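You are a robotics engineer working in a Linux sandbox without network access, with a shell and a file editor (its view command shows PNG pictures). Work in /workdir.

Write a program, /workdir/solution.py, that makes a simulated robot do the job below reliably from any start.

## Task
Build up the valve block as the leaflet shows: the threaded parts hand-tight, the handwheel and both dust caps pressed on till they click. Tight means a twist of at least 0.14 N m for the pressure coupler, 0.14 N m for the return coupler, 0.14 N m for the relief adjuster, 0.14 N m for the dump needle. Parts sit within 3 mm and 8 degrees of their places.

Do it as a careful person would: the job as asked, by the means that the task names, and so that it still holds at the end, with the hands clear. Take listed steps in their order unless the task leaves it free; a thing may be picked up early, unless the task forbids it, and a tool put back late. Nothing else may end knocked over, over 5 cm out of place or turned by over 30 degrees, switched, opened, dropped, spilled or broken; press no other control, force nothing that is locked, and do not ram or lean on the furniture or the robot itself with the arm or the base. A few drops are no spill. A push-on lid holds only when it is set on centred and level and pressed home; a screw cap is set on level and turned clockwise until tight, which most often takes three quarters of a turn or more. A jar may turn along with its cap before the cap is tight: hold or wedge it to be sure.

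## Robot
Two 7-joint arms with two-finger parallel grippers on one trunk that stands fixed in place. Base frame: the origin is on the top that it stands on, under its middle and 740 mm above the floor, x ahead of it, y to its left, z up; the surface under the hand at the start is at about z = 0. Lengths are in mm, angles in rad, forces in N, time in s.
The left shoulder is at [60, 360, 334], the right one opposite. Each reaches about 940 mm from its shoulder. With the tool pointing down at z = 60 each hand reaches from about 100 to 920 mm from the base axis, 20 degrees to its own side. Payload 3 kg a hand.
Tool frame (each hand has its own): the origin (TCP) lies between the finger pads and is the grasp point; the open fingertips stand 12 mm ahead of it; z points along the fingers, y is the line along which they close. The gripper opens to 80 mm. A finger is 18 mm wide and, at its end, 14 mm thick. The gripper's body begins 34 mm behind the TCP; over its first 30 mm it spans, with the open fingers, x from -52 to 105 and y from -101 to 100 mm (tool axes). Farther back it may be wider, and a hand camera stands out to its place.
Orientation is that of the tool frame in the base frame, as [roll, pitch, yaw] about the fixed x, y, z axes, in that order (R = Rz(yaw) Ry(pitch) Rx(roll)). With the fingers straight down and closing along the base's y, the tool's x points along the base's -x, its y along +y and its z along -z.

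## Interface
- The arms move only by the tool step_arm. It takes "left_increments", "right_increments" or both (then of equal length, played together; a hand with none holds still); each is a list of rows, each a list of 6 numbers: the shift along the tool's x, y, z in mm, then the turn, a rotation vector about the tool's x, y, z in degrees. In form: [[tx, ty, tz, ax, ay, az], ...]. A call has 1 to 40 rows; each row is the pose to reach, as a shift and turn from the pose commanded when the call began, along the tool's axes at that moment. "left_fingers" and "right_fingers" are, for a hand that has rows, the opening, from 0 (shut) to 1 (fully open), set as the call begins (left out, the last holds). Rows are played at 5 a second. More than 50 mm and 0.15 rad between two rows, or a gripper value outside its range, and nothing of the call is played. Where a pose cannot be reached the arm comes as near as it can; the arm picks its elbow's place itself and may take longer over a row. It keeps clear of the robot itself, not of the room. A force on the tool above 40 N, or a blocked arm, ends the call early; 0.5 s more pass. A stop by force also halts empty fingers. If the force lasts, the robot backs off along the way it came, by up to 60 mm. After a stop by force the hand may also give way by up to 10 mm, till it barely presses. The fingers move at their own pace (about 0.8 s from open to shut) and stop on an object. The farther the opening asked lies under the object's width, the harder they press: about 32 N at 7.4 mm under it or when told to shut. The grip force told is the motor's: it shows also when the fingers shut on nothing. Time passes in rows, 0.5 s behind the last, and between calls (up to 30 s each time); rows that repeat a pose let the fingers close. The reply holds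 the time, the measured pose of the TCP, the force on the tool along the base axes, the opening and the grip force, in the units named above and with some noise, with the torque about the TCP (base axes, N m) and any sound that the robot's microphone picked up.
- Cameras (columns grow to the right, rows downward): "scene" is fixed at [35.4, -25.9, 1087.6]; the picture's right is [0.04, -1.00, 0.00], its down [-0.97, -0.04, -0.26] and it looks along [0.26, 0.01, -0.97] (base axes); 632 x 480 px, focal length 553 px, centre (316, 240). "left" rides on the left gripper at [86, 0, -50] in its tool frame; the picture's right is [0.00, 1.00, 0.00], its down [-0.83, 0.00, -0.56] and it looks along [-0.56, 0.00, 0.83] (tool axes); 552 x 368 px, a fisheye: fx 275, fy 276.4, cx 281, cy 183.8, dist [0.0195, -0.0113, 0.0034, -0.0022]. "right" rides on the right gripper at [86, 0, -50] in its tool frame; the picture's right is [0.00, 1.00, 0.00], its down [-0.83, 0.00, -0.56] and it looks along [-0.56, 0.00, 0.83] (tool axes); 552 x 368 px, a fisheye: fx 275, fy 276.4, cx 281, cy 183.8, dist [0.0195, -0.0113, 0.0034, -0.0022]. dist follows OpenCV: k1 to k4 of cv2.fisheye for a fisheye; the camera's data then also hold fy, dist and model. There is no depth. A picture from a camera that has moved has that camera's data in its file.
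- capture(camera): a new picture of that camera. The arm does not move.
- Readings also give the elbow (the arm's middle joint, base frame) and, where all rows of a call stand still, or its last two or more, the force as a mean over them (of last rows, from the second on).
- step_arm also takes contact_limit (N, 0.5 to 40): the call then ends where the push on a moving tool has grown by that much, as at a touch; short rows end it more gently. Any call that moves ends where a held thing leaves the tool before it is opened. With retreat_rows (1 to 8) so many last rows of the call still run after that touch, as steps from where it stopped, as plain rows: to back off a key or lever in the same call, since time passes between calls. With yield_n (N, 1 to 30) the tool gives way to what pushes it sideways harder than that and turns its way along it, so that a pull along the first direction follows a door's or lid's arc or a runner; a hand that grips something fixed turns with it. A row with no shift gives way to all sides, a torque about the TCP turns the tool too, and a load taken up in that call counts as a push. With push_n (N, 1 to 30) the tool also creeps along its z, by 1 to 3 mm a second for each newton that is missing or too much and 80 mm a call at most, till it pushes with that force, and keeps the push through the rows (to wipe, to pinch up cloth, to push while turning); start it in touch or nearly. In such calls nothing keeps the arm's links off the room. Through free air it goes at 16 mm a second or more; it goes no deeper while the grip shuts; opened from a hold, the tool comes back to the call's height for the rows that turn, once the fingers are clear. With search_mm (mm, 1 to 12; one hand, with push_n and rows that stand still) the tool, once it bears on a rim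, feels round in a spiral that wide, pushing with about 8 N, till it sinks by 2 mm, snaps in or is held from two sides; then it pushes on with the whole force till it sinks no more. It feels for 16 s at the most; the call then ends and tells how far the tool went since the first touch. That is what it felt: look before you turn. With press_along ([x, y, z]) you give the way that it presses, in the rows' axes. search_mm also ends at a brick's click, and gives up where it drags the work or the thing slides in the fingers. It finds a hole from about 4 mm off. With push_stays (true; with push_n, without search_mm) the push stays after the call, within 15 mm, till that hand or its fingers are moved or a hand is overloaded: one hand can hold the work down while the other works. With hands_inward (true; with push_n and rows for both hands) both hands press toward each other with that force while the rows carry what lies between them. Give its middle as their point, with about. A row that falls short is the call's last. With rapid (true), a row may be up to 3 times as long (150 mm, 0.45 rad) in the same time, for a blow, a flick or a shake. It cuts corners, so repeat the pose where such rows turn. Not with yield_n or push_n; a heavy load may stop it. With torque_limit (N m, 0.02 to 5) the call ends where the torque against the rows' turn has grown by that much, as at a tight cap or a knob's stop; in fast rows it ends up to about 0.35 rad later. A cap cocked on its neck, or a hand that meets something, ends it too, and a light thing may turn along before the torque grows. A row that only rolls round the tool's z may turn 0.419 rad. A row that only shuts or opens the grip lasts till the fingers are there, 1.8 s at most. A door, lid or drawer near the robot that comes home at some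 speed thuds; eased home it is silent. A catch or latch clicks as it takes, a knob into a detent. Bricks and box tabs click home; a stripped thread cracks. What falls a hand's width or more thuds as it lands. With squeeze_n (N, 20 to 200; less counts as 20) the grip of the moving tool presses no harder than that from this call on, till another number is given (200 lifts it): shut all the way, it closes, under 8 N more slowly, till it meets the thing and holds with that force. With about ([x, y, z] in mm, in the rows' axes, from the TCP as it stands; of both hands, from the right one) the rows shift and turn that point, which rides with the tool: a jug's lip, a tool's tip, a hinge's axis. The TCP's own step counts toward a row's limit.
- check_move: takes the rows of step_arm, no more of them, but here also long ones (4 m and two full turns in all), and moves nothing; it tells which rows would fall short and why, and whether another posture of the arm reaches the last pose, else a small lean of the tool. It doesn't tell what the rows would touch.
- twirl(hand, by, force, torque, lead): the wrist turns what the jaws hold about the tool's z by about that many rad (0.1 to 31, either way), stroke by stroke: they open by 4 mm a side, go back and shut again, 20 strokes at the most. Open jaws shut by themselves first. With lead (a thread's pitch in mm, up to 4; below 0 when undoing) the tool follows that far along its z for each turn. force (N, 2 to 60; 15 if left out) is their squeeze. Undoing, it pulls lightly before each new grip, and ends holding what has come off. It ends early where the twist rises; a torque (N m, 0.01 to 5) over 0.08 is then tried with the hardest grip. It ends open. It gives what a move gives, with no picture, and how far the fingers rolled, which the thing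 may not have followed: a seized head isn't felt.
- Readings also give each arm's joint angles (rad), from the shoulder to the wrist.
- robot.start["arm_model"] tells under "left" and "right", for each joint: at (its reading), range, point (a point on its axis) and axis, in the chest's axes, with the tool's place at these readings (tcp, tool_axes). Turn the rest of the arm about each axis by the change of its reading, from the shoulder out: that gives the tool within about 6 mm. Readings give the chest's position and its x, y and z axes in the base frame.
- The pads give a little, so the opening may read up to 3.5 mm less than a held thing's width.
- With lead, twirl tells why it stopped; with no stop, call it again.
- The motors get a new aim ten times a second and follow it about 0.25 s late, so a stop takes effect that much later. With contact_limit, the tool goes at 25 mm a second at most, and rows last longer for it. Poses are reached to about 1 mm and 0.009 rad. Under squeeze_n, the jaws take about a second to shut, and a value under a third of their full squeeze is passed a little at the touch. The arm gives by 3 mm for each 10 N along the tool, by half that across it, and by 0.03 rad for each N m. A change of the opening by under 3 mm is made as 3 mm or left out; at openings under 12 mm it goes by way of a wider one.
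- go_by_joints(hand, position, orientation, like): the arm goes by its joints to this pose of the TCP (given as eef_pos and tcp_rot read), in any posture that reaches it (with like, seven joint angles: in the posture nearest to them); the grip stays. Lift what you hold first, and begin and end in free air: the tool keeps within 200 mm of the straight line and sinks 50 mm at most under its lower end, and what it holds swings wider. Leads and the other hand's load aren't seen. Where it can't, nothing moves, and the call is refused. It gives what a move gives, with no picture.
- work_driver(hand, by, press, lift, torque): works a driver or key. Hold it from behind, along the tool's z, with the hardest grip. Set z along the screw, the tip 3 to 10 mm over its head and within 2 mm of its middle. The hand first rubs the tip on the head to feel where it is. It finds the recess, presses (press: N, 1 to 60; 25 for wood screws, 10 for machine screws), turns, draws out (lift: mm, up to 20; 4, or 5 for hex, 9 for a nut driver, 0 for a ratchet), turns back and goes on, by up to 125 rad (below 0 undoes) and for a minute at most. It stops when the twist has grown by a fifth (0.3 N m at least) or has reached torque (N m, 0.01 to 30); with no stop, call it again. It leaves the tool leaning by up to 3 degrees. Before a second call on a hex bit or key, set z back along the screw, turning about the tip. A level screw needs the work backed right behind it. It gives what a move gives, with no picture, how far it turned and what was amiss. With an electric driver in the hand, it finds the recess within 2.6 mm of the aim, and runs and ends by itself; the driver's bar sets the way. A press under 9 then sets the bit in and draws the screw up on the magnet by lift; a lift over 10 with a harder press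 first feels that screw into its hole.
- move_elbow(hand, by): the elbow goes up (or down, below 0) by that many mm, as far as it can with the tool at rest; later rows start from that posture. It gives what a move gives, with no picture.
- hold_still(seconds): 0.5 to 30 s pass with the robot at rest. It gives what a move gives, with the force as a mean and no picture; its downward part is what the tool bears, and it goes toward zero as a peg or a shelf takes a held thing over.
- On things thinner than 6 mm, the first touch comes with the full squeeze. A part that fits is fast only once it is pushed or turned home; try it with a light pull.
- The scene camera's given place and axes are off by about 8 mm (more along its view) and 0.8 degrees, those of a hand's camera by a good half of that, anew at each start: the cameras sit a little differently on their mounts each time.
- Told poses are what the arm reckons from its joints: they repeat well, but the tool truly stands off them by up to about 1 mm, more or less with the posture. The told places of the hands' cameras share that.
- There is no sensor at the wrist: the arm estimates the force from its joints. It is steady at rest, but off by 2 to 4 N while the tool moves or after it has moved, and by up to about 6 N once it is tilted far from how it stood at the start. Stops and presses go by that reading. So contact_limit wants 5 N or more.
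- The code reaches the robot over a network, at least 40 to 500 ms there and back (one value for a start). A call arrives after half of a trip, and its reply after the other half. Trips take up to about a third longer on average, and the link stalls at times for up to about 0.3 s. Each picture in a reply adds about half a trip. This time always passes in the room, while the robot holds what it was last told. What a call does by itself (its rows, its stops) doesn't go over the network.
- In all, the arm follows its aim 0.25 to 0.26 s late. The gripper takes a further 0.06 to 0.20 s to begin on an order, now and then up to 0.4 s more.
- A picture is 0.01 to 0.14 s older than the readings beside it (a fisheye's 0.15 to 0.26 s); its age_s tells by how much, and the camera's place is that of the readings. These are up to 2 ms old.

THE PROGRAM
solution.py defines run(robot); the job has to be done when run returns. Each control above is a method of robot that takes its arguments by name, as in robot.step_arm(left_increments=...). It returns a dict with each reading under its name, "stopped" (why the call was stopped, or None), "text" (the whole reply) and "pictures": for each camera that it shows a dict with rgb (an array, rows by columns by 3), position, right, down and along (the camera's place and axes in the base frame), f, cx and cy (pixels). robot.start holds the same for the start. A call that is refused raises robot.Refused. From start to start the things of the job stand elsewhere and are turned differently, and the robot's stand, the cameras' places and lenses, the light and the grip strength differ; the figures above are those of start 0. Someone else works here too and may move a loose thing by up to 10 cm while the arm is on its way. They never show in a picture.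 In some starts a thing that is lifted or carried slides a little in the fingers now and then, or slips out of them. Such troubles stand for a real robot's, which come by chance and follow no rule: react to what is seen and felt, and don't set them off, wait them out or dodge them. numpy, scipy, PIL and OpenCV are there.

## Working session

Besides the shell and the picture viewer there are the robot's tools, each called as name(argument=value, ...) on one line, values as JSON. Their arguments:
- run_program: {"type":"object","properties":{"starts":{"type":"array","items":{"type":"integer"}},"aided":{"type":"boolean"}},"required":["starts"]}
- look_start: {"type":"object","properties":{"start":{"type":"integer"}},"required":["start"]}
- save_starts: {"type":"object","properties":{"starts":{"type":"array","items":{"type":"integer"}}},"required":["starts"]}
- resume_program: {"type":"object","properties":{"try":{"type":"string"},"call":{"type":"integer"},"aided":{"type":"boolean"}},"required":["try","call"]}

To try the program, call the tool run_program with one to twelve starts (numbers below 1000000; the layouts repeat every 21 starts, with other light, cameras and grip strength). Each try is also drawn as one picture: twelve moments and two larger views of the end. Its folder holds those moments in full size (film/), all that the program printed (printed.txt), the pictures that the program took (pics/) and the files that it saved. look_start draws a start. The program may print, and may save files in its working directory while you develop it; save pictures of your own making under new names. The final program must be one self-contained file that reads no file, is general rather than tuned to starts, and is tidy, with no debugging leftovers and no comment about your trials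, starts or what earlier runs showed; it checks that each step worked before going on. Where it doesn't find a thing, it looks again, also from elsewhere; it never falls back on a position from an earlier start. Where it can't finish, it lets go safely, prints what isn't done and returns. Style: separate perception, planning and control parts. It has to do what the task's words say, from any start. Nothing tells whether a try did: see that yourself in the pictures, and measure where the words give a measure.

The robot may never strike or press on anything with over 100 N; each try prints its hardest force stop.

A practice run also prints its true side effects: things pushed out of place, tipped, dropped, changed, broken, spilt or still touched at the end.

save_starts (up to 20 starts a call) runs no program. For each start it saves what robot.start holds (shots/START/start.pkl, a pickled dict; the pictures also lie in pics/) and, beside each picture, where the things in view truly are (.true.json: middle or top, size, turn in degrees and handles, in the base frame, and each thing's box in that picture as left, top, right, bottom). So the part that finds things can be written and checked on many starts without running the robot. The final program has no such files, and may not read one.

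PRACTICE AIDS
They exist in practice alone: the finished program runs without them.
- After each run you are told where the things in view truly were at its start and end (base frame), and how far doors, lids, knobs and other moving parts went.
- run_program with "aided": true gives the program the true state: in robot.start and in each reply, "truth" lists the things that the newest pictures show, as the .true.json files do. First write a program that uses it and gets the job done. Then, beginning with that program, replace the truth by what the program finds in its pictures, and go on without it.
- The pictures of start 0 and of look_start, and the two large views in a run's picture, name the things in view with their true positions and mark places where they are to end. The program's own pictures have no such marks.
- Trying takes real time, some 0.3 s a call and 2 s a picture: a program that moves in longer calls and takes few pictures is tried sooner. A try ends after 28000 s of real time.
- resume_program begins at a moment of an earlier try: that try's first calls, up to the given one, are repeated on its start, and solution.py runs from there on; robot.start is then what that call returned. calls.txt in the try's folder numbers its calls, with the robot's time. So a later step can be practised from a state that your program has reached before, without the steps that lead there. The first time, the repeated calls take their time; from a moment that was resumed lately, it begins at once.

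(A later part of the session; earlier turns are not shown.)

```bash
cd /workdir && wc -l src/*.py dev/w1.py && ls runs | tail -5 && cat src/00_head.py src/10_parts.py
```

```text
   155 src/00_head.py
   250 src/10_parts.py
   143 src/20_view.py
   118 src/25_scene.py
   299 src/30_match.py
   260 src/40_kin.py
   356 src/45_plan.py
   192 src/50_rig.py
   133 src/60_look.py
   114 src/70_work.py
   134 src/80_job.py
    87 dev/w1.py
  2241 total
018_start0
018_start3
019_start20
019_start5
019_start9
"""Builds up the valve block as its leaflet shows.

Layout of this file: geometry and the catalogue of parts, perception, planning, control, the job.
Lengths are in mm, in the robot's base frame unless a name says otherwise; angles in degrees,
joint angles in rad.
"""
from contextlib import contextmanager, suppress
from copy import deepcopy
from dataclasses import dataclass, field, replace
from functools import lru_cache
from itertools import compress, product

import cv2
import numpy as np
from scipy import ndimage
from scipy.optimize import least_squares
from scipy.sparse.csgraph import dijkstra
from scipy.spatial.transform import Rotation

HANDS = ("left", "right")
UP = np.array([0.0, 0.0, 1.0])
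DOWN = np.diag([-1.0, 1.0, -1.0])            # fingers down, hand camera on the robot's side
RANDOM = np.random.default_rng(0)


class Trouble(Exception):
    """A step did not work out; the message says which and how."""


# ======================================================================================
# Geometry
# ======================================================================================

def turn(axis, degrees):
    """The rotation about x, y or z by this angle, or the rotations by these angles."""
    return Rotation.from_rotvec(np.multiply.outer(np.radians(degrees), np.eye(3)["xyz".index(axis)])).as_matrix()


def unit(v):
    v = np.asarray(v, float)
    return v / np.maximum(np.linalg.norm(v, axis=-1, keepdims=True), 1e-9)


def nearest_rotation(matrix):
    u, _, vt = np.linalg.svd(matrix)
    return u @ vt


def frame_along(axis):
    """A rotation whose third column is this axis, and whose second column is level."""
    side = np.cross(UP, axis)
    side = unit(side) if np.linalg.norm(side) > 1e-4 else np.array([0.0, 1.0, 0.0])
    return np.column_stack([np.cross(side, axis), side, axis])


def angle_between(a, b):
    return float(np.degrees(np.arccos(np.clip(unit(a) @ unit(b), -1, 1))))


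@dataclass
class Pose:
    p: np.ndarray
    R: np.ndarray

    def __matmul__(self, other):
        return Pose(self.p + self.R @ other.p, self.R @ other.R)

    def apply(self, points):
        return np.asarray(points, float) @ self.R.T + self.p

    def inverse(self):
        return Pose(-self.R.T @ self.p, self.R.T)

    def shifted(self, by):
        return Pose(self.p + by, self.R)

    @property
    def z(self):
        return self.R[:, 2]


def nudged(figures):
    """A motion, from three shifts and a rotation vector in degrees."""
    return Pose(np.array(figures[:3], float), cv2.Rodrigues(np.radians(np.array(figures[3:6], float)))[0])


def figures_of(motion):
    return np.r_[motion.p, Rotation.from_matrix(motion.R).as_rotvec(degrees=True)]


@dataclass
class Solid:
    """A box with rounded upright edges; with the largest rounding it is a cylinder."""
    pose: Pose
    half: tuple
    rounding: float = 0.0

    def grown(self, by):
        return Solid(self.pose, tuple(half + by for half in self.half), self.rounding + by)


def box(frame, low, high, rounding=0.0):
    low, high = np.array(low, float), np.array(high, float)
    return Solid(Pose(frame.apply((low + high) / 2), frame.R), tuple((high - low) / 2), rounding)


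def cylinder(frame, radius, low, high):
    return box(frame, (-radius, -radius, low), (radius, radius, high), radius)


def level(x, y, z=0.0, yaw=0.0):
    return Pose(np.array([x, y, z], float), turn("z", yaw))


def distance_to(solids, points):
    """Signed distance from each point to the nearest of the solids."""
    nearest = np.full(points.shape[:-1], np.inf)
    for solid in solids:
        local = np.abs((points - solid.pose.p) @ solid.pose.R) - solid.half
        x, y, z = local[..., 0] + solid.rounding, local[..., 1] + solid.rounding, local[..., 2]
        flat = np.hypot(np.maximum(x, 0), np.maximum(y, 0)) + np.minimum(np.maximum(x, y), 0) - solid.rounding
        gap = np.hypot(np.maximum(flat, 0), np.maximum(z, 0)) + np.minimum(np.maximum(flat, z), 0)
        nearest = np.minimum(nearest, gap)
    return nearest


def first_hit(solids, origin, rays):
    """How far each unit ray goes till it meets one of the solids, and which one it meets."""
    depth, which = np.full(rays.shape[:-1], np.inf), np.full(rays.shape[:-1], -1)
    for index, solid in enumerate(solids):
        start, way = (origin - solid.pose.p) @ solid.pose.R, rays @ solid.pose.R + 1e-12
        a, b = (-start - solid.half) / way, (-start + solid.half) / way
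        enter, leave = np.minimum(a, b), np.maximum(a, b)
        enter = np.maximum(np.maximum(enter[..., 0], enter[..., 1]), enter[..., 2])
        leave = np.minimum(np.minimum(leave[..., 0], leave[..., 1]), leave[..., 2])
        if solid.rounding == solid.half[0]:
            flat = way[..., 0] ** 2 + way[..., 1] ** 2
            middle = -(way[..., 0] * start[..., 0] + way[..., 1] * start[..., 1]) / flat
            outside = start[..., 0] ** 2 + start[..., 1] ** 2 - solid.rounding ** 2
            chord = np.sqrt(np.maximum(middle ** 2 - outside / flat, 0))
            enter, leave = np.maximum(enter, middle - chord), np.minimum(leave, middle + chord)
        met = (enter < leave) & (enter > 0) & (enter < depth)
        depth[met], which[met] = enter[met], index
    return depth, which


def in_sight(solids, eye, points, slack=1.5):
    """Which points have none of the solids between them and the eye."""
    towards = points - eye
    return first_hit(solids, eye, unit(towards))[0] > np.linalg.norm(towards, axis=-1) - slack


def grid(*axes):
    """All combinations of the values along each axis, one to a row."""
    return np.stack(np.meshgrid(*axes, indexing="ij"), -1).reshape(-1, len(axes)).astype(float)


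# ======================================================================================
# The catalogue: parts, fixtures and the leaflet's steps
# ======================================================================================

@dataclass(frozen=True, eq=False)
class Kind:
    """A sort of part: a stack of round bands from its foot up."""
    name: str
    finish: str
    bands: tuple                             # each as top and radius, and its finish if that differs
    grip: float                              # the height at which the fingers take it best
    spots: tuple = (None, None)              # radius and finish of a disc on its foot, and on its top
    hexagon: int = -1                        # the band that is six-sided; its radius is to the flats
    lean: float = 0.0                        # when it lies, its top end sinks by this angle
    reversible: bool = False                 # both its ends are alike

    @property
    def height(self):
        return self.bands[-1][0]

    @property
    def radius(self):
        return max(radius for _, _, radius in self.sections())

    @property
    def size(self):
        """How far it reaches from its centre."""
        return np.hypot(self.radius, self.height / 2)

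    @property
    def twirl_opening(self):
        return 2.32 * self.radius_at(self.grip - 8) + 10

    def sections(self):
        """Bottom, top and outermost radius of each band."""
        bottoms = [0] + [band[0] for band in self.bands]
        return [(bottom, top, radius / np.cos(np.pi / 6) if index == self.hexagon else radius)
                for index, (bottom, (top, radius, *_)) in enumerate(zip(bottoms, self.bands))]

    def radius_at(self, heights):
        tops, radii = np.array([band[:2] for band in self.bands]).T
        return radii[np.minimum(np.searchsorted(tops, heights), len(tops) - 1)]

    def resting(self, floor_point, yaw, tilt):
        """Its pose when it rests with its middle over this point, tilted so far towards this yaw."""
        R = turn("z", yaw) @ turn("y", tilt)
        ends = np.array([section[:2] for section in self.sections()]) - self.height / 2
        depth = (np.array([[band[1]] for band in self.bands]) * np.hypot(*R[:2, 2]) - ends * R[2, 2]).max()
        return Pose(floor_point + depth * UP - R[:, 2] * self.height / 2, R)


CHECK_POPPET = Kind("check poppet", "steel", ((2, 5), (12, 7), (42, 3.5)), 36, lean=7)
RELIEF_POPPET = Kind("relief poppet", "brass", ((2, 6), (12, 8.5), (42, 4.5)), 36, lean=8)
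CHECK_SPRING = Kind("check spring", "coil", ((32, 6.8),), 26, spots=((4.3, "coil"),) * 2, reversible=True)
RELIEF_SPRING = Kind("relief spring", "red", ((32, 8.3),), 26, spots=((5.3, "red"),) * 2, reversible=True)
PRESSURE_COUPLER = Kind("pressure coupler", "brass", ((9, 10), (24, 13.5), (32, 12), (56, 15), (66, 12, "steel")), 46,
                        spots=((7.5, "black"), (8.5, "black")), hexagon=1)
RETURN_COUPLER = Kind("return coupler", "steel", ((9, 10), (24, 13.5), (37, 12), (56, 9)), 39,
                      spots=((7.5, "black"), (4.8, "black")), hexagon=1, lean=7)
ADJUSTER = Kind("relief adjuster", "black", ((9, 11.5), (38, 16)), 34, spots=(None, (7.5, "red")))
NEEDLE = Kind("dump needle", "steel", ((7, 2.5), (17, 9), (32, 12), (44, 8), (56, 5)), 35, hexagon=2)
WHEEL = Kind("dump handwheel", "yellow", ((17, 20),), 15, spots=((5.3, "yellow"), (6.8, "black")))
RED_CAP = Kind("pressure dust cap", "red", ((18, 15.2),), 15, spots=((12.3, "red"), None))
BLUE_CAP = Kind("return dust cap", "blue", ((19, 12.5), (23, 13.3)), 17, spots=((9.5, "blue"), None))

PORTS = {"P": (28, 36, 10.4), "T": (28, -36, 10.4), "RELIEF": (-28, 36, 12), "DUMP": (-28, -36, 9.6)}


@dataclass(frozen=True)
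class Step:
    """A part to be fitted: its foot is brought down to `entry`, and ends at the height `home`."""
    kind: Kind
    port: str
    fastening: str
    entry: float
    home: float

    def __str__(self):
        return f"{self.kind.name} at {self.port}"


STEPS = (
    Step(CHECK_POPPET, "P", "none", 38, 30), Step(CHECK_POPPET, "T", "none", 38, 30),
    Step(RELIEF_POPPET, "RELIEF", "none", 38, 30),
    Step(CHECK_SPRING, "P", "none", 48, 42), Step(CHECK_SPRING, "T", "none", 48, 42),
    Step(RELIEF_SPRING, "RELIEF", "none", 48, 42),
    Step(PRESSURE_COUPLER, "P", "screw", 56, 50.5), Step(RETURN_COUPLER, "T", "screw", 56, 50.5),
    Step(ADJUSTER, "RELIEF", "screw", 56, 51), Step(NEEDLE, "DUMP", "screw", 47, 42),
    Step(WHEEL, "DUMP", "press", 88, 86),
    Step(RED_CAP, "P", "press", 113, 110), Step(BLUE_CAP, "T", "press", 91.5, 88.5),
)
KINDS = tuple(dict.fromkeys(step.kind for step in STEPS))
TIGHT = 0.25                                 # N m; safely over the 0.14 that the leaflet asks for
THREAD_PITCH = 1.5
PRESS_FORCE = 30
SEAT_TOLERANCE = 3.0
ATTEMPTS, SEARCHES = 8, 4
PROBES = [np.zeros(3)] + [radius * turn("z", yaw + 25 * radius)[:, 0] for radius in (1.1, 2.2) for yaw in range(0, 720, 144)]


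@dataclass(frozen=True, eq=False)
class Fixture:
    """A box that stands on the bench, with holes (x, y, radius) in its top."""
    name: str
    size: tuple                              # half its length, half its width, its height
    corner: float
    aside: float                             # how far to the left of the block its place is
    holes: tuple


BLOCK = Fixture("valve block", (57.5, 72.5, 60), 6, 0, tuple(PORTS.values()))
POPPET_BOARD = Fixture("poppet board", (55, 85, 20), 10, 235,
                       tuple((x, y, r) for x in (28, -28) for y, r in ((55, 7.7), (0, 7.7), (-55, 9.2))))
COUPLER_BOARD = Fixture("coupler board", (62, 75, 24), 10, -235,
                        ((32, 38, 10.7), (32, -38, 10.7), (-32, 38, 12.2), (-32, -38, 9.7)))
FIXTURES = (BLOCK, POPPET_BOARD, COUPLER_BOARD)
LEAFLET_WIDTH, LEAFLET_HEIGHT, LEAFLET_LEAN = 420, 297, 27
WORK_AREA = ((-290, -600, 0), (330, 600, 0))  # corners, from the block, of what the hands can serve of the bench
LOOSE_HEIGHT = 78                            # no loose part stands taller than this


@dataclass(eq=False)
class Item:
    """A part as it was seen: the pose of its foot, with z along the part."""
    kind: Kind
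    pose: Pose
    support: float = 0.0                     # how much of the pictures it accounts for
    match: float = 0.0                       # that as a share of what it would at best

    @property
    def centre(self):
        return self.pose.apply((0, 0, self.kind.height / 2))

    @property
    def top(self):
        """The height of its highest point, or a little more."""
        return self.centre[2] + abs(self.pose.z[2]) * self.kind.height / 2 + np.hypot(*self.pose.z[:2]) * self.kind.radius

    @property
    def tilt(self):
        return angle_between(self.pose.z, UP)

    @property
    def lies(self):
        return 35 < self.tilt < 145

    def reversed(self):
        return Item(self.kind, self.pose @ Pose(self.kind.height * UP, turn("y", 180)), self.support, self.match)

    def solids(self):
        return [cylinder(self.pose, radius, bottom, top) for bottom, top, radius in self.kind.sections()]

    def hull(self):
        return cylinder(self.pose, self.kind.radius, 0, self.kind.height)


def lacking(items):
    """The kinds of which the job takes more than there are among these parts."""
    return [kind for kind in KINDS if sum(item.kind is kind for item in items) < sum(step.kind is kind for step in STEPS)]


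@dataclass
class Bench:
    """What is known of the things on the bench."""
    block: Pose = None
    leaflet: Pose = None                     # the middle of its lower edge, x pointing behind it
    loose: list = field(default_factory=list)
    fitted: list = field(default_factory=list)

    def unfitted(self):
        return lacking(self.fitted)

    def missing(self):
        return lacking(self.fitted + self.loose)

    def place(self, fixture):
        return self.block @ level(0, fixture.aside)

    def seat(self, step, height):
        return self.block @ level(*PORTS[step.port][:2], height)

    def stack(self, step):
        """The parts that are at a step's port."""
        return [item for item in self.fitted if np.linalg.norm((item.pose.p - self.seat(step, 0).p)[:2]) < 10]

    def mouth(self, step):
        """The height of the topmost thing at a step's port."""
        return max([BLOCK.size[2]] + [item.top for item in self.stack(step)])

    def bodies(self):
        """The block, the boards and the block's base plate."""
        solids = [box(self.place(f), (-f.size[0], -f.size[1], 0), f.size, f.corner) for f in FIXTURES]
        return solids + [box(self.block, (-72.5, -112.5, 0), (72.5, 112.5, 10))]

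    def hardware(self):
        """The clamps and bolts that hold the block."""
        block = self.block
        return ([box(block, (-12.5, -95, 10), (12.5, 95, 27))]
                + [cylinder(block @ level(0, y), 6, 10, 33) for y in (-83.5, 83.5)]
                + [cylinder(block @ level(x, y), 7, 10, 16) for x, y in grid((-63.5, 63.5), (-103.5, 103.5))])

    def stand(self, margin=0.0):
        """The leaflet and its stand."""
        face, side = Pose(self.leaflet.p, self.leaflet.R @ turn("y", LEAFLET_LEAN)), LEAFLET_WIDTH / 2 + margin
        return [box(face, (-margin, -side, -20), (60, side, LEAFLET_HEIGHT + margin)),
                box(self.leaflet, (60, -side, 0), (195 + margin, side, 120))]

    def furniture(self):
        """The sign on its post at the bench's far corner, and the things on the next bench."""
        return [box(self.block, (410, -900, 0), (900, -190, 720)), box(self.block, (-400, -2000, 0), (500, -950, 320))]

    def mat(self):
        return box(self.block, (-370, -670, -200), (440, 655, 200))

    def holes(self):
        return [cylinder(self.place(f) @ level(x, y), radius + 2, f.size[2] - 1, f.size[2] + 1)
                for f in FIXTURES for x, y, radius in f.holes]

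    def prints(self):
        """Where there are coloured marks that are no parts: on the leaflet and on the block's sides."""
        return self.stand(8) + [box(self.block, (-60, -75, 12), (60, 75, 59))]

    def fixed(self):
        return self.bodies() + self.hardware() + (self.stand() if self.leaflet else [])

    def parts(self):
        return [solid for item in self.loose + self.fitted for solid in item.solids()]

    def obstacles(self, without=()):
        if self.leaflet is None:
            return [box(level(0, 0), (-500, -1500, 0), (1500, 1500, LEAFLET_HEIGHT)),
                    box(level(0, 0), (650, -1500, 0), (1500, 100, 720))]
        return (self.bodies() + self.hardware() + self.stand(6) + self.furniture()
                + [item.hull() for item in self.loose if item not in without]
                + [solid for item in self.fitted if item not in without for solid in item.solids()
                   if solid.pose.p[2] + solid.half[2] > BLOCK.size[2]])

    def has_room_for(self, item):
        """Whether a part could be where it seems to be, clear of the other things and resting on something."""
        heights = np.linspace(2, item.kind.height - 2, 7)
        axis = item.pose.apply(np.outer(heights, UP))
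        bottom = 2 * item.centre[2] - item.top
        return distance_to(self.fixed() + self.parts(), axis).min() > 0 and self.floor(axis).max() > bottom - 2

    def floor(self, points):
        """The height of what a part would stand on at these places."""
        above = np.c_[points[:, :2], np.full(len(points), 100.0)]
        return 100 - np.minimum(first_hit(self.bodies(), above, np.tile(-UP, (len(points), 1)))[0], 100)
```

```bash
cd /workdir && cat src/80_job.py src/70_work.py
```

```text
# ======================================================================================
# The job
# ======================================================================================

class Job:
    """The leaflet's steps in their order, each checked and tried anew where it went wrong."""

    def __init__(self, robot):
        self.rig, self.bench = Rig(robot), Bench()
        self.plan = Planner(self.rig, self.bench)
        self.arms = Arms(self.rig, self.plan)
        self.lookout = Lookout(self.arms)
        self.fitter = Fitter(self.lookout)
        self.done = []
        self.placed = None                   # the current step's part, once it is at its port

    def build(self):
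        self.arms.rise(350)
        self.lookout.survey(self.lookout.find_fixtures())
        for step in STEPS:
            self.fit(step)
            self.done.append(step)

    def fit(self, step):
        self.rig.barred.clear()
        for _ in range(ATTEMPTS):
            try:
                if not self.placed:
                    self.bring(step)
                return self.fasten(step)
            except Lost:
                raise
            except Trouble as trouble:
                print(f"{step}: {trouble}")
                self.empty_hand(step, isinstance(trouble, Slipped))
        raise Trouble(f"gave up on the {step}")

    def bring(self, step):
        """Fetches the step's part and sets it at its port, by way of another place if it lies awkwardly."""
        seats = self.plan.seat_targets(step)
        for _ in range(4):
            item, clues = self.lookout.locate(step.kind)
            try:
                targets = self.fitter.pick(item, clues, lambda: self.plan.fetching(item, seats))
            except Blocked:
                self.make_room(item)
                continue
            if targets is seats:
                self.rig.sounds = ""
                self.fitter.insert(step, seats)
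                return self.note_placed(step)
            self.fitter.set_down(targets)
        raise Trouble(f"cannot get a fitting grip on the {step.kind.name}")

    def make_room(self, item):
        neighbour = self.plan.hindrance(item)
        if not neighbour:
            raise Trouble(f"found no way to take the {item.kind.name}")
        neighbour, clues = self.lookout.inspect(neighbour)
        if neighbour:
            self.move_aside(neighbour, clues)

    def move_aside(self, item, clues):
        self.fitter.set_down(self.fitter.pick(item, clues, lambda: self.plan.restaging(item)))

    def note_placed(self, step):
        self.placed = Item(step.kind, self.bench.seat(step, step.home if step.fastening == "none" else step.entry))
        self.bench.fitted.append(self.placed)

    def note_gone(self):
        self.bench.fitted.remove(self.placed)
        self.lookout.trail.append(self.placed.centre)
        self.placed = None

    def fasten(self, step):
        """Screws or presses the placed part home, and checks how it sits."""
        tight = step.fastening != "screw" or self.fitter.screw(step)
        foot = self.fitter.gauge(step)
        if foot is None:
            self.note_gone()
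            raise Trouble("it is not in its port")
        if foot > max(step.home + SEAT_TOLERANCE, step.entry * (step.fastening == "screw")):
            self.take_back(step, foot)
            raise Trouble(f"it stood {foot - step.home:.0f} mm too high")
        if not tight or foot > step.home + SEAT_TOLERANCE:
            raise Trouble("it is not tight yet")
        if step.fastening == "press" and "snap" not in self.rig.sounds:
            raise Trouble("it has not clicked yet")
        self.placed.pose, self.placed = self.bench.seat(step, step.home), None

    def take_back(self, step, foot):
        """Takes a part that sits badly off its port, for a fresh start."""
        self.note_gone()
        item = Item(step.kind, self.bench.seat(step, foot))
        self.bench.loose.append(item)
        try:
            self.move_aside(item, self.lookout.examine(item))
        finally:
            if item in self.bench.loose:
                self.bench.loose.remove(item)
                self.note_placed(step)

    def empty_hand(self, step, slipped):
        """Sets down what is still held, or notes where it fell."""
        load = self.fitter.load
        if load and not slipped:
            held = Item(load.part.kind, self.rig.pose(load.hand) @ load.part.pose)
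            with suppress(Trouble):
                self.fitter.set_down(self.plan.free_targets(held.kind, held.lies * (90 + held.kind.lean), held.centre))
        if self.fitter.load:
            spot = self.rig.pose(load.hand).p
            self.lookout.trail.append(spot)
            self.fitter.load = None
            self.rig.fingers(load.hand, 80)
            if load.part.kind is step.kind and np.linalg.norm((spot - self.bench.seat(step, 0).p)[:2]) < 20:
                self.note_placed(step)

    def finish(self):
        for hand in HANDS:
            with suppress(Trouble):
                self.arms.park(hand)


def run(robot):
    job = Job(robot)
    try:
        job.build()
    except Trouble as trouble:
        print(f"Stopped: {trouble}.")
    job.finish()
    left = [str(step) for step in STEPS if step not in job.done]
    print("Not done: " + ", ".join(left) + "." if left else "The valve block is built up.")


# ======================================================================================
# Control: handling the parts
# ======================================================================================

@dataclass
class Load:
    """A part between a hand's fingers, with its pose in the tool frame, and the transfer that it is part of."""
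    hand: str
    part: Item
    width: float
    transfer: Reach


class Fitter:
    """Picks parts up, sets them in or down, screws them tight, presses them home and feels how they sit."""

    def __init__(self, lookout):
        self.lookout, self.arms, self.rig = lookout, lookout.arms, lookout.rig
        self.plan, self.bench = lookout.plan, lookout.bench
        self.load = None

    def pick(self, item, clues, planning):
        """Takes a part up in the way that planning() gives. Returns the targets that it is then meant for."""
        rig = self.rig
        with self.arms.at(planning) as reach:
            hand, grasp, way = reach.hand, reach.grasp, reach.hover.p - reach.goal.p
            above = way * min(1, (item.top + 4 - lowest(reach.goal, FINGER_SPHERES)) / way[2])
            rig.glide(hand, reach.goal.shifted(above + 12 * unit(way)), opening=grasp.opening)
            goal = self.lookout.confirm(hand, item, clues).pose @ item.pose.inverse() @ reach.goal
            if rig.lower(hand, goal, above, 5, 8) > 1.5 or np.linalg.norm(rig.pose(hand).p - goal.p) > 3:
                rig.barred.append(reach.goal)
                raise Trouble(f"the hand did not get all the way down to the {item.kind.name}")
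            if not grasp.fits(rig.fingers(hand, 0)):
                rig.fingers(hand, grasp.opening)
                raise Trouble(f"the fingers did not close on the {item.kind.name} as they should")
            self.lookout.lose(item)
            self.load = Load(hand, Item(item.kind, reach.goal.inverse() @ grasp.part.pose), rig.width(hand), reach)
        return reach.targets

    def _carrying(self, targets):
        load = self.load
        known = load.transfer.onward if targets is load.transfer.targets else None
        return self.arms.at(lambda: self.plan.placing(load.hand, load.part, load.width, targets) or known, load.part)

    def _release(self):
        load, self.load = self.load, None
        self.rig.fingers(load.hand, load.width + RELEASE_GAP)
        return Item(load.part.kind, self.rig.pose(load.hand) @ load.part.pose)

    def set_down(self, targets):
        with self._carrying(targets) as reach:
            self.rig.lower(reach.hand, reach.goal.shifted(-1.0 * UP), 9 * UP, 1.5, 6)
            self.bench.loose.append(self._release())

    def insert(self, step, seats):
        """Sets the held part in or on its port, feeling round where it does not go in at once, and lets go."""
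        rig, load = self.rig, self.load
        with self._carrying(seats) as reach:
            hand, foot = reach.hand, reach.goal @ load.part.pose
            above = (self.bench.mouth(step) + 6 - foot.p[2]) * UP
            rig.glide(hand, reach.goal.shifted(above + 12 * UP), 10)
            middle = reach.goal.shifted(block_drift(rig.view(hand), self.bench))
            shortfalls = []
            for aside in PROBES:
                shortfalls.append(rig.lower(hand, middle.shifted(aside), above, 1.5, 7))
                if shortfalls[-1] < 2.2:
                    break
                rig.glide(hand, middle.shifted(aside + above), 5)
            else:
                if min(shortfalls) > 6:
                    raise Trouble(f"the {step} does not go in")
                rig.lower(hand, middle.shifted(PROBES[np.argmin(shortfalls)]), above, 1.5, 7)
            self._release()

    def screw(self, step):
        """Turns a threaded part clockwise, stroke by stroke. Returns whether it got tight."""
        with self.arms.at(lambda: self.plan.turning(step)) as reach:
            hand, rig, stroke = reach.hand, self.rig, reach.stroke
            rig.glide(hand, Pose(reach.goal.p + (step.entry - step.home) * UP, reach.hover.R), 8, step.kind.twirl_opening)
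            for _ in range(int(360 * ((step.entry - step.home) / THREAD_PITCH + 3) / stroke)):
                stop = rig.twirl(hand, stroke)
                if "rose to the torque" in stop or "hold nothing" in stop:
                    return "rose to the torque" in stop
                rig.roll_to(hand, reach.hover.R)
        return False

    def gauge(self, step):
        """Feels with the shut fingertips how high a part stands in its port; presses a push fit home first.

        Returns the height of its foot, or None where it is not there.
        """
        rig, kind = self.rig, step.kind
        with self.arms.at(lambda: self.plan.touching(step)) as reach:
            hand = reach.hand

            def touch(pace, force):
                rig.glide(hand, reach.goal, pace, contact_limit=force)
                return rig.pose(hand).p[2] - FINGERTIP - kind.height

            rig.glide(hand, reach.hover, opening=0)
            foot = touch(1.5, 8)
            if step.fastening == "press" and step.home - 2 < foot < step.entry + 4:
                foot = touch(0.5, PRESS_FORCE)
            if step.fastening == "none" and abs(foot - step.home) < 3:
                rig.glide(hand, reach.goal.shifted(18 * UP))
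                rig.fingers(hand, 2 * kind.radius + 12)
                rig.glide(hand, reach.goal, 5, contact_limit=8)
                girth = rig.fingers(hand, 0)
                rig.fingers(hand, 2 * kind.radius + 12)
                if abs(girth - 2 * kind.radius_at(kind.height) + 0.8) > 2:
                    return None
            return foot if foot > step.home - 3 else None
```

```bash
cd /workdir && cat src/45_plan.py
```

```text
# ======================================================================================
# Planning: viewpoints, grasps and the ways to them
# ======================================================================================

PARKED = np.array([-2.1, -0.1, 0.0, 1.9, 0.0, 1.3, -0.8])
YAWS = np.arange(-180, 180, 15)
WRIST_SPHERE = (0, 0, -200, 66)
RELEASE_GAP = 14.0                           # how much the fingers open to let go
BY_THE_ENDS = 7.0                            # what it costs to take a lying part by its two ends
STROKES = (120, 60)                          # these bring the pads back onto a hexagon's flats


def other(hand):
    return HANDS[1 - HANDS.index(hand)]


def lowest(pose, spheres):
    return (pose.apply(spheres[:, :3])[:, 2] - spheres[:, 3]).min()


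def part_spheres(item):
    """Spheres that fill a part."""
    inset = min(item.kind.radius, item.kind.height / 2) * 0.8
    heights = np.linspace(inset, item.kind.height - inset, 2 + item.kind.height // 14)
    return np.c_[item.pose.apply(np.outer(heights, UP)), item.kind.radius_at(heights)]


def pointing_down(place, yaw):
    return place @ Pose(np.zeros(3), turn("z", yaw) @ DOWN)


def stacked(paths):
    """The places and the rotations of the poses along equally long paths."""
    return np.array([[pose.p for pose in path] for path in paths]), np.array([[pose.R for pose in path] for path in paths])


def way_out(goal, direction, rise):
    """Tool poses from the goal outward, till the tool has risen so far and is over all loose parts."""
    rise = max(rise, LOOSE_HEIGHT + 2 - lowest(goal, np.r_[gripper_spheres(40), [WRIST_SPHERE]]))
    return [goal.shifted(direction * share * rise / direction[2]) for share in (0, 0.12, 0.3, 0.5, 0.75, 1)]


@dataclass
class Reach:
    """A way to a piece of work: by the joints to a posture in free air, then straight to the goal."""
    hand: str
    posture: np.ndarray
    path: list                               # tool poses, from the goal out to free air
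    cost: float
    stroke: float = 0.0                      # how far the hand has room to turn at its work
    grasp: "Grasp" = None                    # how it takes a part there,
    targets: list = None                     # where that part is to go,
    onward: "Reach" = None                   # and one way to bring it there

    @property
    def goal(self):
        return self.path[0]

    @property
    def hover(self):
        return self.path[-1]


@dataclass
class Grasp:
    """Tool poses that hold a part in the same way, and differ by a turn about its axis."""
    part: Item
    tools: list
    width: float
    opening: float
    cost: float

    def fits(self, width):
        """Whether fingers that read this opening hold the part as meant; the pads give, a hexagon has corners."""
        return -3.5 < width - self.width < 0.16 * self.width + 1


@dataclass
class Target:
    """A pose for a held part, and how far the hand is to rise from there."""
    pose: Pose
    rise: float
    cost: float


def bearing(kind, in_hand):
    """The radius of the band that the pads would meet, and over what length they would bear on it."""
    heights = np.arange(0.5, kind.height)
    x, _, z = in_hand.apply(np.outer(heights, UP)).T
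    radii = kind.radius_at(heights)
    beyond = np.max([PAD_X[0] - x, x - PAD_X[1], PAD_Z[0] - z, z - PAD_Z[1]], 0)
    if beyond.min() > 0:
        return 0.0, 0
    radius = radii[beyond < 2.5].max()
    return radius, int(((beyond <= 0) & (radii > radius - 0.9)).sum())


def grasps(item, floor):
    """The ways to take a part that stands or lies on a floor of this height."""
    kind, styles, found = item.kind, [], []
    heading = np.degrees(np.arctan2(item.pose.z[1], item.pose.z[0]))

    def over_floor(point, R):
        tool = Pose(point, R)
        return tool.shifted(max(0, floor + 1.8 - lowest(tool, FINGER_SPHERES)) * UP)

    if item.lies:
        for yaw, pitch, height in grid((0, 180), (-25, -15, 0, 15, 30, 45, 55), np.arange(6, kind.height + 5, 4)):
            tool = over_floor(item.pose.apply(height * UP), turn("z", heading + yaw) @ turn("y", pitch) @ DOWN)
            styles.append((tool, abs(pitch) / 60 + abs(height - kind.grip) / 30))
        for yaw, pitch in grid((90, -90), (-15, 0, 15, 30, 45)):
            tool = over_floor(item.centre, turn("z", heading + yaw) @ turn("y", pitch) @ DOWN)
            found.append(Grasp(item, [tool], kind.height, min(kind.height + 14, 80), BY_THE_ENDS + abs(pitch) / 30))
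    else:
        heights = np.array([0, 4, 8, 11, 14, -5]) + kind.grip
        for pitch, height, aside in grid((0, 15, -15, 25, -25, 35, 45, 55, 65), heights, (0, 3.5, -3.5, 6, -6)):
            R = turn("y", pitch) @ DOWN
            tool = over_floor(item.centre + (height - kind.height / 2) * UP - aside * R[:, 0], R)
            styles.append((tool, abs(pitch) / 15 + abs(height - kind.grip) / 5 + abs(aside) / 3))
    middle = Pose(item.centre, np.eye(3))
    spins = [middle @ level(0, 0, 0, yaw) @ middle.inverse() for yaw in ([0] if item.lies else YAWS)]
    for tool, cost in styles:
        radius, length = bearing(kind, tool.inverse() @ item.pose)
        if length >= 5:
            tools, cost = [spin @ tool for spin in spins], cost + max(0, 12 - length) / 3
            found += [Grasp(item, tools, 2 * radius, 2.3 * radius + gap, cost + extra) for gap, extra in ((16, 0), (7, 2.5))]
    return found


class Planner:
    """Works out where the arms are to go; it moves nothing."""

    def __init__(self, rig, bench):
        self.rig, self.bench = rig, bench

    def space(self, hand, opening, without=(), other_posture=PARKED):
        centres, radii, _ = self.rig.chains[other(hand)].spheres([other_posture], gripper_spheres(80))
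        solids = self.rig.mast + self.rig.feet + self.bench.obstacles(without)
        return Space(self.rig.chains[hand], gripper_spheres(opening), solids, self.rig.guards, (centres[0], radii))

    def airspace(self, hand, opening=80, held=None, other_posture=PARKED):
        """The space for long moves, which keeps over loose parts whether they are known or not."""
        space = self.space(hand, opening, (), other_posture)
        space.solids.append(box(level(0, 0), (-500, -1500, -10), (1500, 1500, LOOSE_HEIGHT - 16)))
        if held:
            space.tool_spheres = np.r_[space.tool_spheres, part_spheres(held)]
        return space

    def crowding(self, hand, postures):
        """How far the wrist comes within a hand's breadth of the other arm's column, where moves get refused."""
        centres, radii, links = self.rig.chains[hand].spheres(postures, gripper_spheres(0))
        gaps = np.linalg.norm(centres[:, links >= 4, :2] - self.rig.chains[other(hand)].shoulder[:2], axis=-1) - radii[links >= 4]
        return np.maximum(170 - gaps.min(1), 0)

    def effort(self, hand, postures):
        """What it costs to go to these postures and to work in them."""
        chain, moved = self.rig.chains[hand], np.abs(self.rig.posture(other(hand)) - PARKED).max() > 0.3
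        shunned = sum(np.abs(postures - posture)[:, :5].max(1) < 0.4 for posture in self.rig.refused[hand])
        elbow_aside = np.abs(np.sin(postures[:, 1]) * np.sin(postures[:, 2]))
        return (0.2 * np.linalg.norm(postures - self.rig.posture(hand), axis=1) + 0.3 * moved + 4 * shunned
                + self.crowding(hand, postures) / 40 + 3 * np.clip(elbow_aside - 0.4, 0, 1)
                + 5 * np.clip(0.35 - chain.room(postures), 0, 1) + 3 * np.clip(np.abs(postures[:, 4]) - 1.5, 0, 0.6))

    def reach(self, hand, space, paths, costs=0.0, seeds=6):
        """The best of these paths, which have equally many tool poses, that the arm can follow."""
        if not paths:
            return None
        chain = space.chain
        p, R = stacked(paths)
        cost = costs + space.tightness(p, R) + np.abs(p[:, 0, 1] - chain.shoulder[1]) / 900
        for pose in self.rig.barred:
            cost[(np.linalg.norm(p[:, 0] - pose.p, axis=1) < 5) & ((R[:, 0] * pose.R).sum((1, 2)) > 2.98)] = np.inf
        clear = np.flatnonzero(np.isfinite(cost))
        clear = clear[np.argsort(cost[clear])][:30]
        if not len(clear):
            return None
        seeds = max(seeds, 24 // len(clear))
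        which = np.repeat(clear, seeds)
        postures, cost = chain.seeds(p[which, 0]), cost[which]
        postures[::seeds] = self.rig.posture(hand)
        strain = np.zeros(len(which))
        for index in range(p.shape[1]):
            before = postures
            postures, good = chain.solve(p[which, index], R[which, index], before, *((8, 0.0) if index else ()))
            good &= (chain.room(postures) > 0.06) & ((np.abs(postures - before).max(1) < 0.5) | (index == 0))
            which, postures, cost, strain = which[good], postures[good], cost[good], strain[good]
            gap = space.clearance(postures, tool=False) if len(which) else strain
            strain = np.maximum(strain, 0.06 * np.clip(20 - gap, 0, 20) + self.effort(hand, postures))
            which, postures, cost, strain = which[gap > 0], postures[gap > 0], cost[gap > 0], strain[gap > 0]
            if not len(which):
                return None
        best = np.argmin(cost + strain)
        return Reach(hand, postures[best], paths[which[best]], (cost + strain)[best])

    def viewpoints(self, points, distance, times, most, hands=HANDS):
        """Poses from which each point is seen so many times, from differing sides and about so far."""
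        options = [option for hand in hands for option in self._camera_places(hand, points, distance, 90 + 8 * most)]
        if not options:
            return []
        cameras = [option.goal @ CAMERA for option in options]
        eyes = np.array([camera.p for camera in cameras])[:, None]
        local = np.array([camera.inverse().apply(points) for camera in cameras])
        across, downward = (np.degrees(np.arctan2(local[..., axis], local[..., 2])) for axis in (0, 1))
        quality = np.clip(3.2 - 2 * np.linalg.norm(local, axis=-1) / distance, 0, 1)
        quality *= (np.abs(across) < 46) & (np.abs(downward - 5) < 26)
        quality *= in_sight(self.rig.outline() + (self.bench.obstacles() if self.bench.leaflet else []), eyes, points)
        directions, costs = unit(points - eyes), np.array([option.cost for option in options])
        wanting, chosen = np.full(len(points), float(times)), []
        while len(chosen) < most:
            gains = np.minimum(quality, wanting).sum(1)
            best = np.argmax(gains / (3 + costs))
            if gains[best] < 0.05 * len(points) / most:
                break
            chosen.append(options[best])
            wanting = np.maximum(wanting - quality[best], 0)
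            novelty = np.minimum(np.linalg.norm(directions - directions[best], axis=-1) / 0.7, 1)
            quality = quality * np.where(quality[best] > 0, novelty, 1)
            costs = costs + [0.5 * (option.hand != options[best].hand) * (len(chosen) == 1) for option in options]
        return self._tour(chosen)

    def _camera_places(self, hand, points, distance, count):
        targets = points[RANDOM.integers(len(points), size=count)]
        azimuth, elevation = RANDOM.uniform(-180, 180, count), RANDOM.uniform(40, 88, count)
        R = turn("z", azimuth + RANDOM.normal(0, 12, count)) @ turn("y", np.clip(elevation - 62, -12, 25)) @ DOWN
        p = targets - distance * (turn("z", azimuth) @ turn("y", elevation))[:, :, 0] - R @ CAMERA.p
        p[:, 2] = np.maximum(p[:, 2], LOOSE_HEIGHT + 20)
        space, which = self.airspace(hand), np.tile(np.arange(count), 2)
        seeds = space.chain.seeds(p[which])
        seeds[:, 4] = np.clip(seeds[:, 4], -0.5, 0.5)
        postures, good = space.chain.solve(p[which], R[which], seeds)
        good &= (space.chain.room(postures) > 0.12) & (space.clearance(postures) > 14) & (np.abs(postures[:, 4]) < 1.8)
        costs = self.effort(hand, postures) + np.abs(p[which, 1] - space.chain.shoulder[1]) / 400
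        return [Reach(hand, postures[i], [Pose(p[which[i]], R[which[i]])], costs[i]) for i in np.flatnonzero(good)]

    def _tour(self, reaches):
        """The reaches hand by hand, each time the nearest next."""
        tour = []
        for hand in sorted(HANDS, key=lambda hand: -np.abs(self.rig.posture(hand) - PARKED).max()):
            left, posture = [reach for reach in reaches if reach.hand == hand], self.rig.posture(hand)
            while left:
                tour.append(left.pop(int(np.argmin([np.linalg.norm(reach.posture - posture) for reach in left]))))
                posture = tour[-1].posture
        return tour

    def picking(self, hand, item, grasp):
        """The best way for this hand to one of the grasp's tool poses, and out again with the part."""
        space, paths, costs = self.space(hand, grasp.opening, [item]), [], []
        roomy = np.isfinite(space.tightness(*stacked([[tool] for tool in grasp.tools])))
        if not roomy.any():
            return None
        spheres = part_spheres(item)
        rise = max(LOOSE_HEIGHT + 2 - lowest(level(0, 0), spheres), 40)
        apart = [solid for solid in space.solids if (distance_to([solid], spheres[:, :3]) > spheres[:, 3] - 1).all()]
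        for tool in compress(grasp.tools, roomy):
            ways = [UP] if tool.z[2] < -0.99 else [-tool.z, UP]
            paths += [way_out(tool, way, rise) for way in ways]
            costs += [0.3 * index for index in range(len(ways))]
        shifts = np.array([[pose.p - path[0].p for pose in path[2:]] for path in paths])
        free = (distance_to(apart, shifts[:, :, None] + spheres[:, :3]) > spheres[:, 3] - 1).all((1, 2))
        return self.reach(hand, space, list(compress(paths, free)), np.array(costs)[free])

    def placing(self, hand, held, width, targets):
        """The best way to bring a held part to one of the targets, turned to any yaw."""
        away = held.pose.R.T @ UP
        in_hand = held.pose @ level(0, 0, 0, np.degrees(np.arctan2(away[1] * (abs(away[0]) > 0.2), away[0])))
        paths, costs = [], []
        for target in targets:
            first = way_out(target.pose @ in_hand.inverse(), UP, target.rise)
            middle = Pose(Item(held.kind, target.pose).centre, np.eye(3))
            for yaw in YAWS:
                spin = middle @ level(0, 0, 0, yaw) @ middle.inverse()
                paths.append([spin @ tool for tool in first])
                costs.append(target.cost + (spin @ target.pose).z[0] + np.hypot(*target.pose.z[:2]))
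        return self.reach(hand, self.space(hand, width + RELEASE_GAP), paths, np.array(costs))

    def seat_targets(self, step):
        """Where a part may be let go at its port. One that drops in may be let go higher at need."""
        rise = max(self.bench.mouth(step) + 18 - step.entry, step.kind.height - step.kind.grip + 30)
        lifts = (0, 4, 8, 13) if step.fastening == "none" else (0,)
        return [Target(self.bench.seat(step, step.entry + lift), rise - lift, lift / 5) for lift in lifts]

    def free_targets(self, kind, tilt, avoid):
        """Roomy places to set a part down and take it anew, away from a place that did not serve."""
        spots = grid(range(300, 541, 30), range(-600, 601, 30), (0,))
        room = distance_to(self.rig.outline() + self.bench.obstacles(), spots + 10 * UP)
        far = np.linalg.norm(spots - self.bench.block.p, axis=1)
        cost = np.clip(110 - room, 0, None) / 20 + far / 300 + 9 * (np.linalg.norm(spots - avoid, axis=1) < 50)
        chosen = []
        for _ in range(3):
            chosen.append(Target(kind.resting(spots[cost.argmin()] + UP, 0, tilt), LOOSE_HEIGHT, cost.min()))
            cost = cost + 9 * (np.linalg.norm(spots - spots[cost.argmin()], axis=1) < 120)
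        return chosen

    def board_targets(self, kind, tilt):
        """Places near the boards' edges, where the hand can come in lower than on the bench."""
        return [Target(kind.resting(self.bench.place(board).apply((x, y, board.size[2] + 1)), 0, tilt), LOOSE_HEIGHT, 2)
                for board in (POPPET_BOARD, COUPLER_BOARD)
                for x, y in ((0, board.size[1] - 16), (0, 16 - board.size[1]))]

    def transfer(self, item, targets):
        """The best pick of a part from which the same hand can set it at one of the targets, or None."""
        best, floor = None, self.bench.floor(item.centre[None])[0]
        ends = [item, item.reversed()] if item.kind.reversible and item.tilt > 35 else [item]
        hands = sorted(HANDS, key=lambda hand: abs(self.rig.chains[hand].shoulder[1] - item.centre[1]))
        for grasp in sorted((grasp for end in ends for grasp in grasps(end, floor)), key=lambda grasp: grasp.cost):
            for hand in hands:
                budget = (best.cost if best else np.inf) - grasp.cost
                pick = self.picking(hand, item, grasp) if budget > 3 else None
                if pick and pick.cost < budget - 1:
                    place = self.placing(hand, Item(item.kind, pick.goal.inverse() @ grasp.part.pose), grasp.width, targets)
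                    if place and pick.cost + place.cost < budget:
                        best = replace(pick, cost=grasp.cost + pick.cost + place.cost, grasp=grasp, targets=targets, onward=place)
        return best

    def fetching(self, item, seats):
        """A transfer to a part's seat, or to a handier place first where that is much the easier."""
        direct = self.transfer(item, seats)
        detour = None if direct and direct.cost < 11 else self.restaging(item)
        return direct if direct and not (detour and detour.cost + 5 < direct.cost) else detour

    def restaging(self, item):
        """A transfer that brings a part nearer to standing upright where both hands can get at it."""
        kind, lying = item.kind, 90 + item.kind.lean
        if item.tilt < 35:
            return self.transfer(item, self.free_targets(kind, 0, item.centre))
        if item.tilt > 145:
            return self.transfer(item, self.free_targets(kind, lying, item.centre) + self.board_targets(kind, lying))
        return self.transfer(item, self.free_targets(kind, lying, item.centre))

    def hindrance(self, item):
        """The nearest loose part that may keep the hands from this one, and that can itself be moved."""
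        near = sorted(self.bench.loose, key=lambda part: np.linalg.norm(part.centre - item.centre))
        return next((part for part in near if 0 < np.linalg.norm(part.centre - item.centre) < 140 and self.restaging(part)), None)

    def _at_port(self, step, opening, paths):
        reaches = [self.reach(hand, self.space(hand, opening, self.bench.stack(step)), paths) for hand in HANDS]
        return min(filter(None, reaches), key=lambda reach: reach.cost, default=None)

    def turning(self, step):
        """A way to a threaded part in its port with room for a stroke, which ends at the path's start."""
        for stroke, lift in product(STROKES, (0, 2)):
            tool, rise = self.bench.seat(step, step.home + step.kind.grip + lift), step.kind.height - step.kind.grip + 40
            paths = [[pointing_down(tool, yaw - back) for back in np.arange(stroke, 0, -10)]
                     + way_out(pointing_down(tool, yaw), UP, rise) for yaw in range(-180, 180, 10)]
            reach = self._at_port(step, step.kind.twirl_opening, paths)
            if reach:
                return replace(reach, stroke=stroke)
        return None

    def touching(self, step):
        """A way for the fingers down onto the top of a part in its port, and to both sides of one that drops in."""
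        tool = self.bench.seat(step, max(step.home + step.kind.height + 1, BLOCK.size[2] + FINGERTIP + 2.5))
        opening = (2 * step.kind.radius + 12) * (step.fastening == "none")
        return self._at_port(step, opening, [way_out(pointing_down(tool, yaw), UP, 45) for yaw in YAWS])
```

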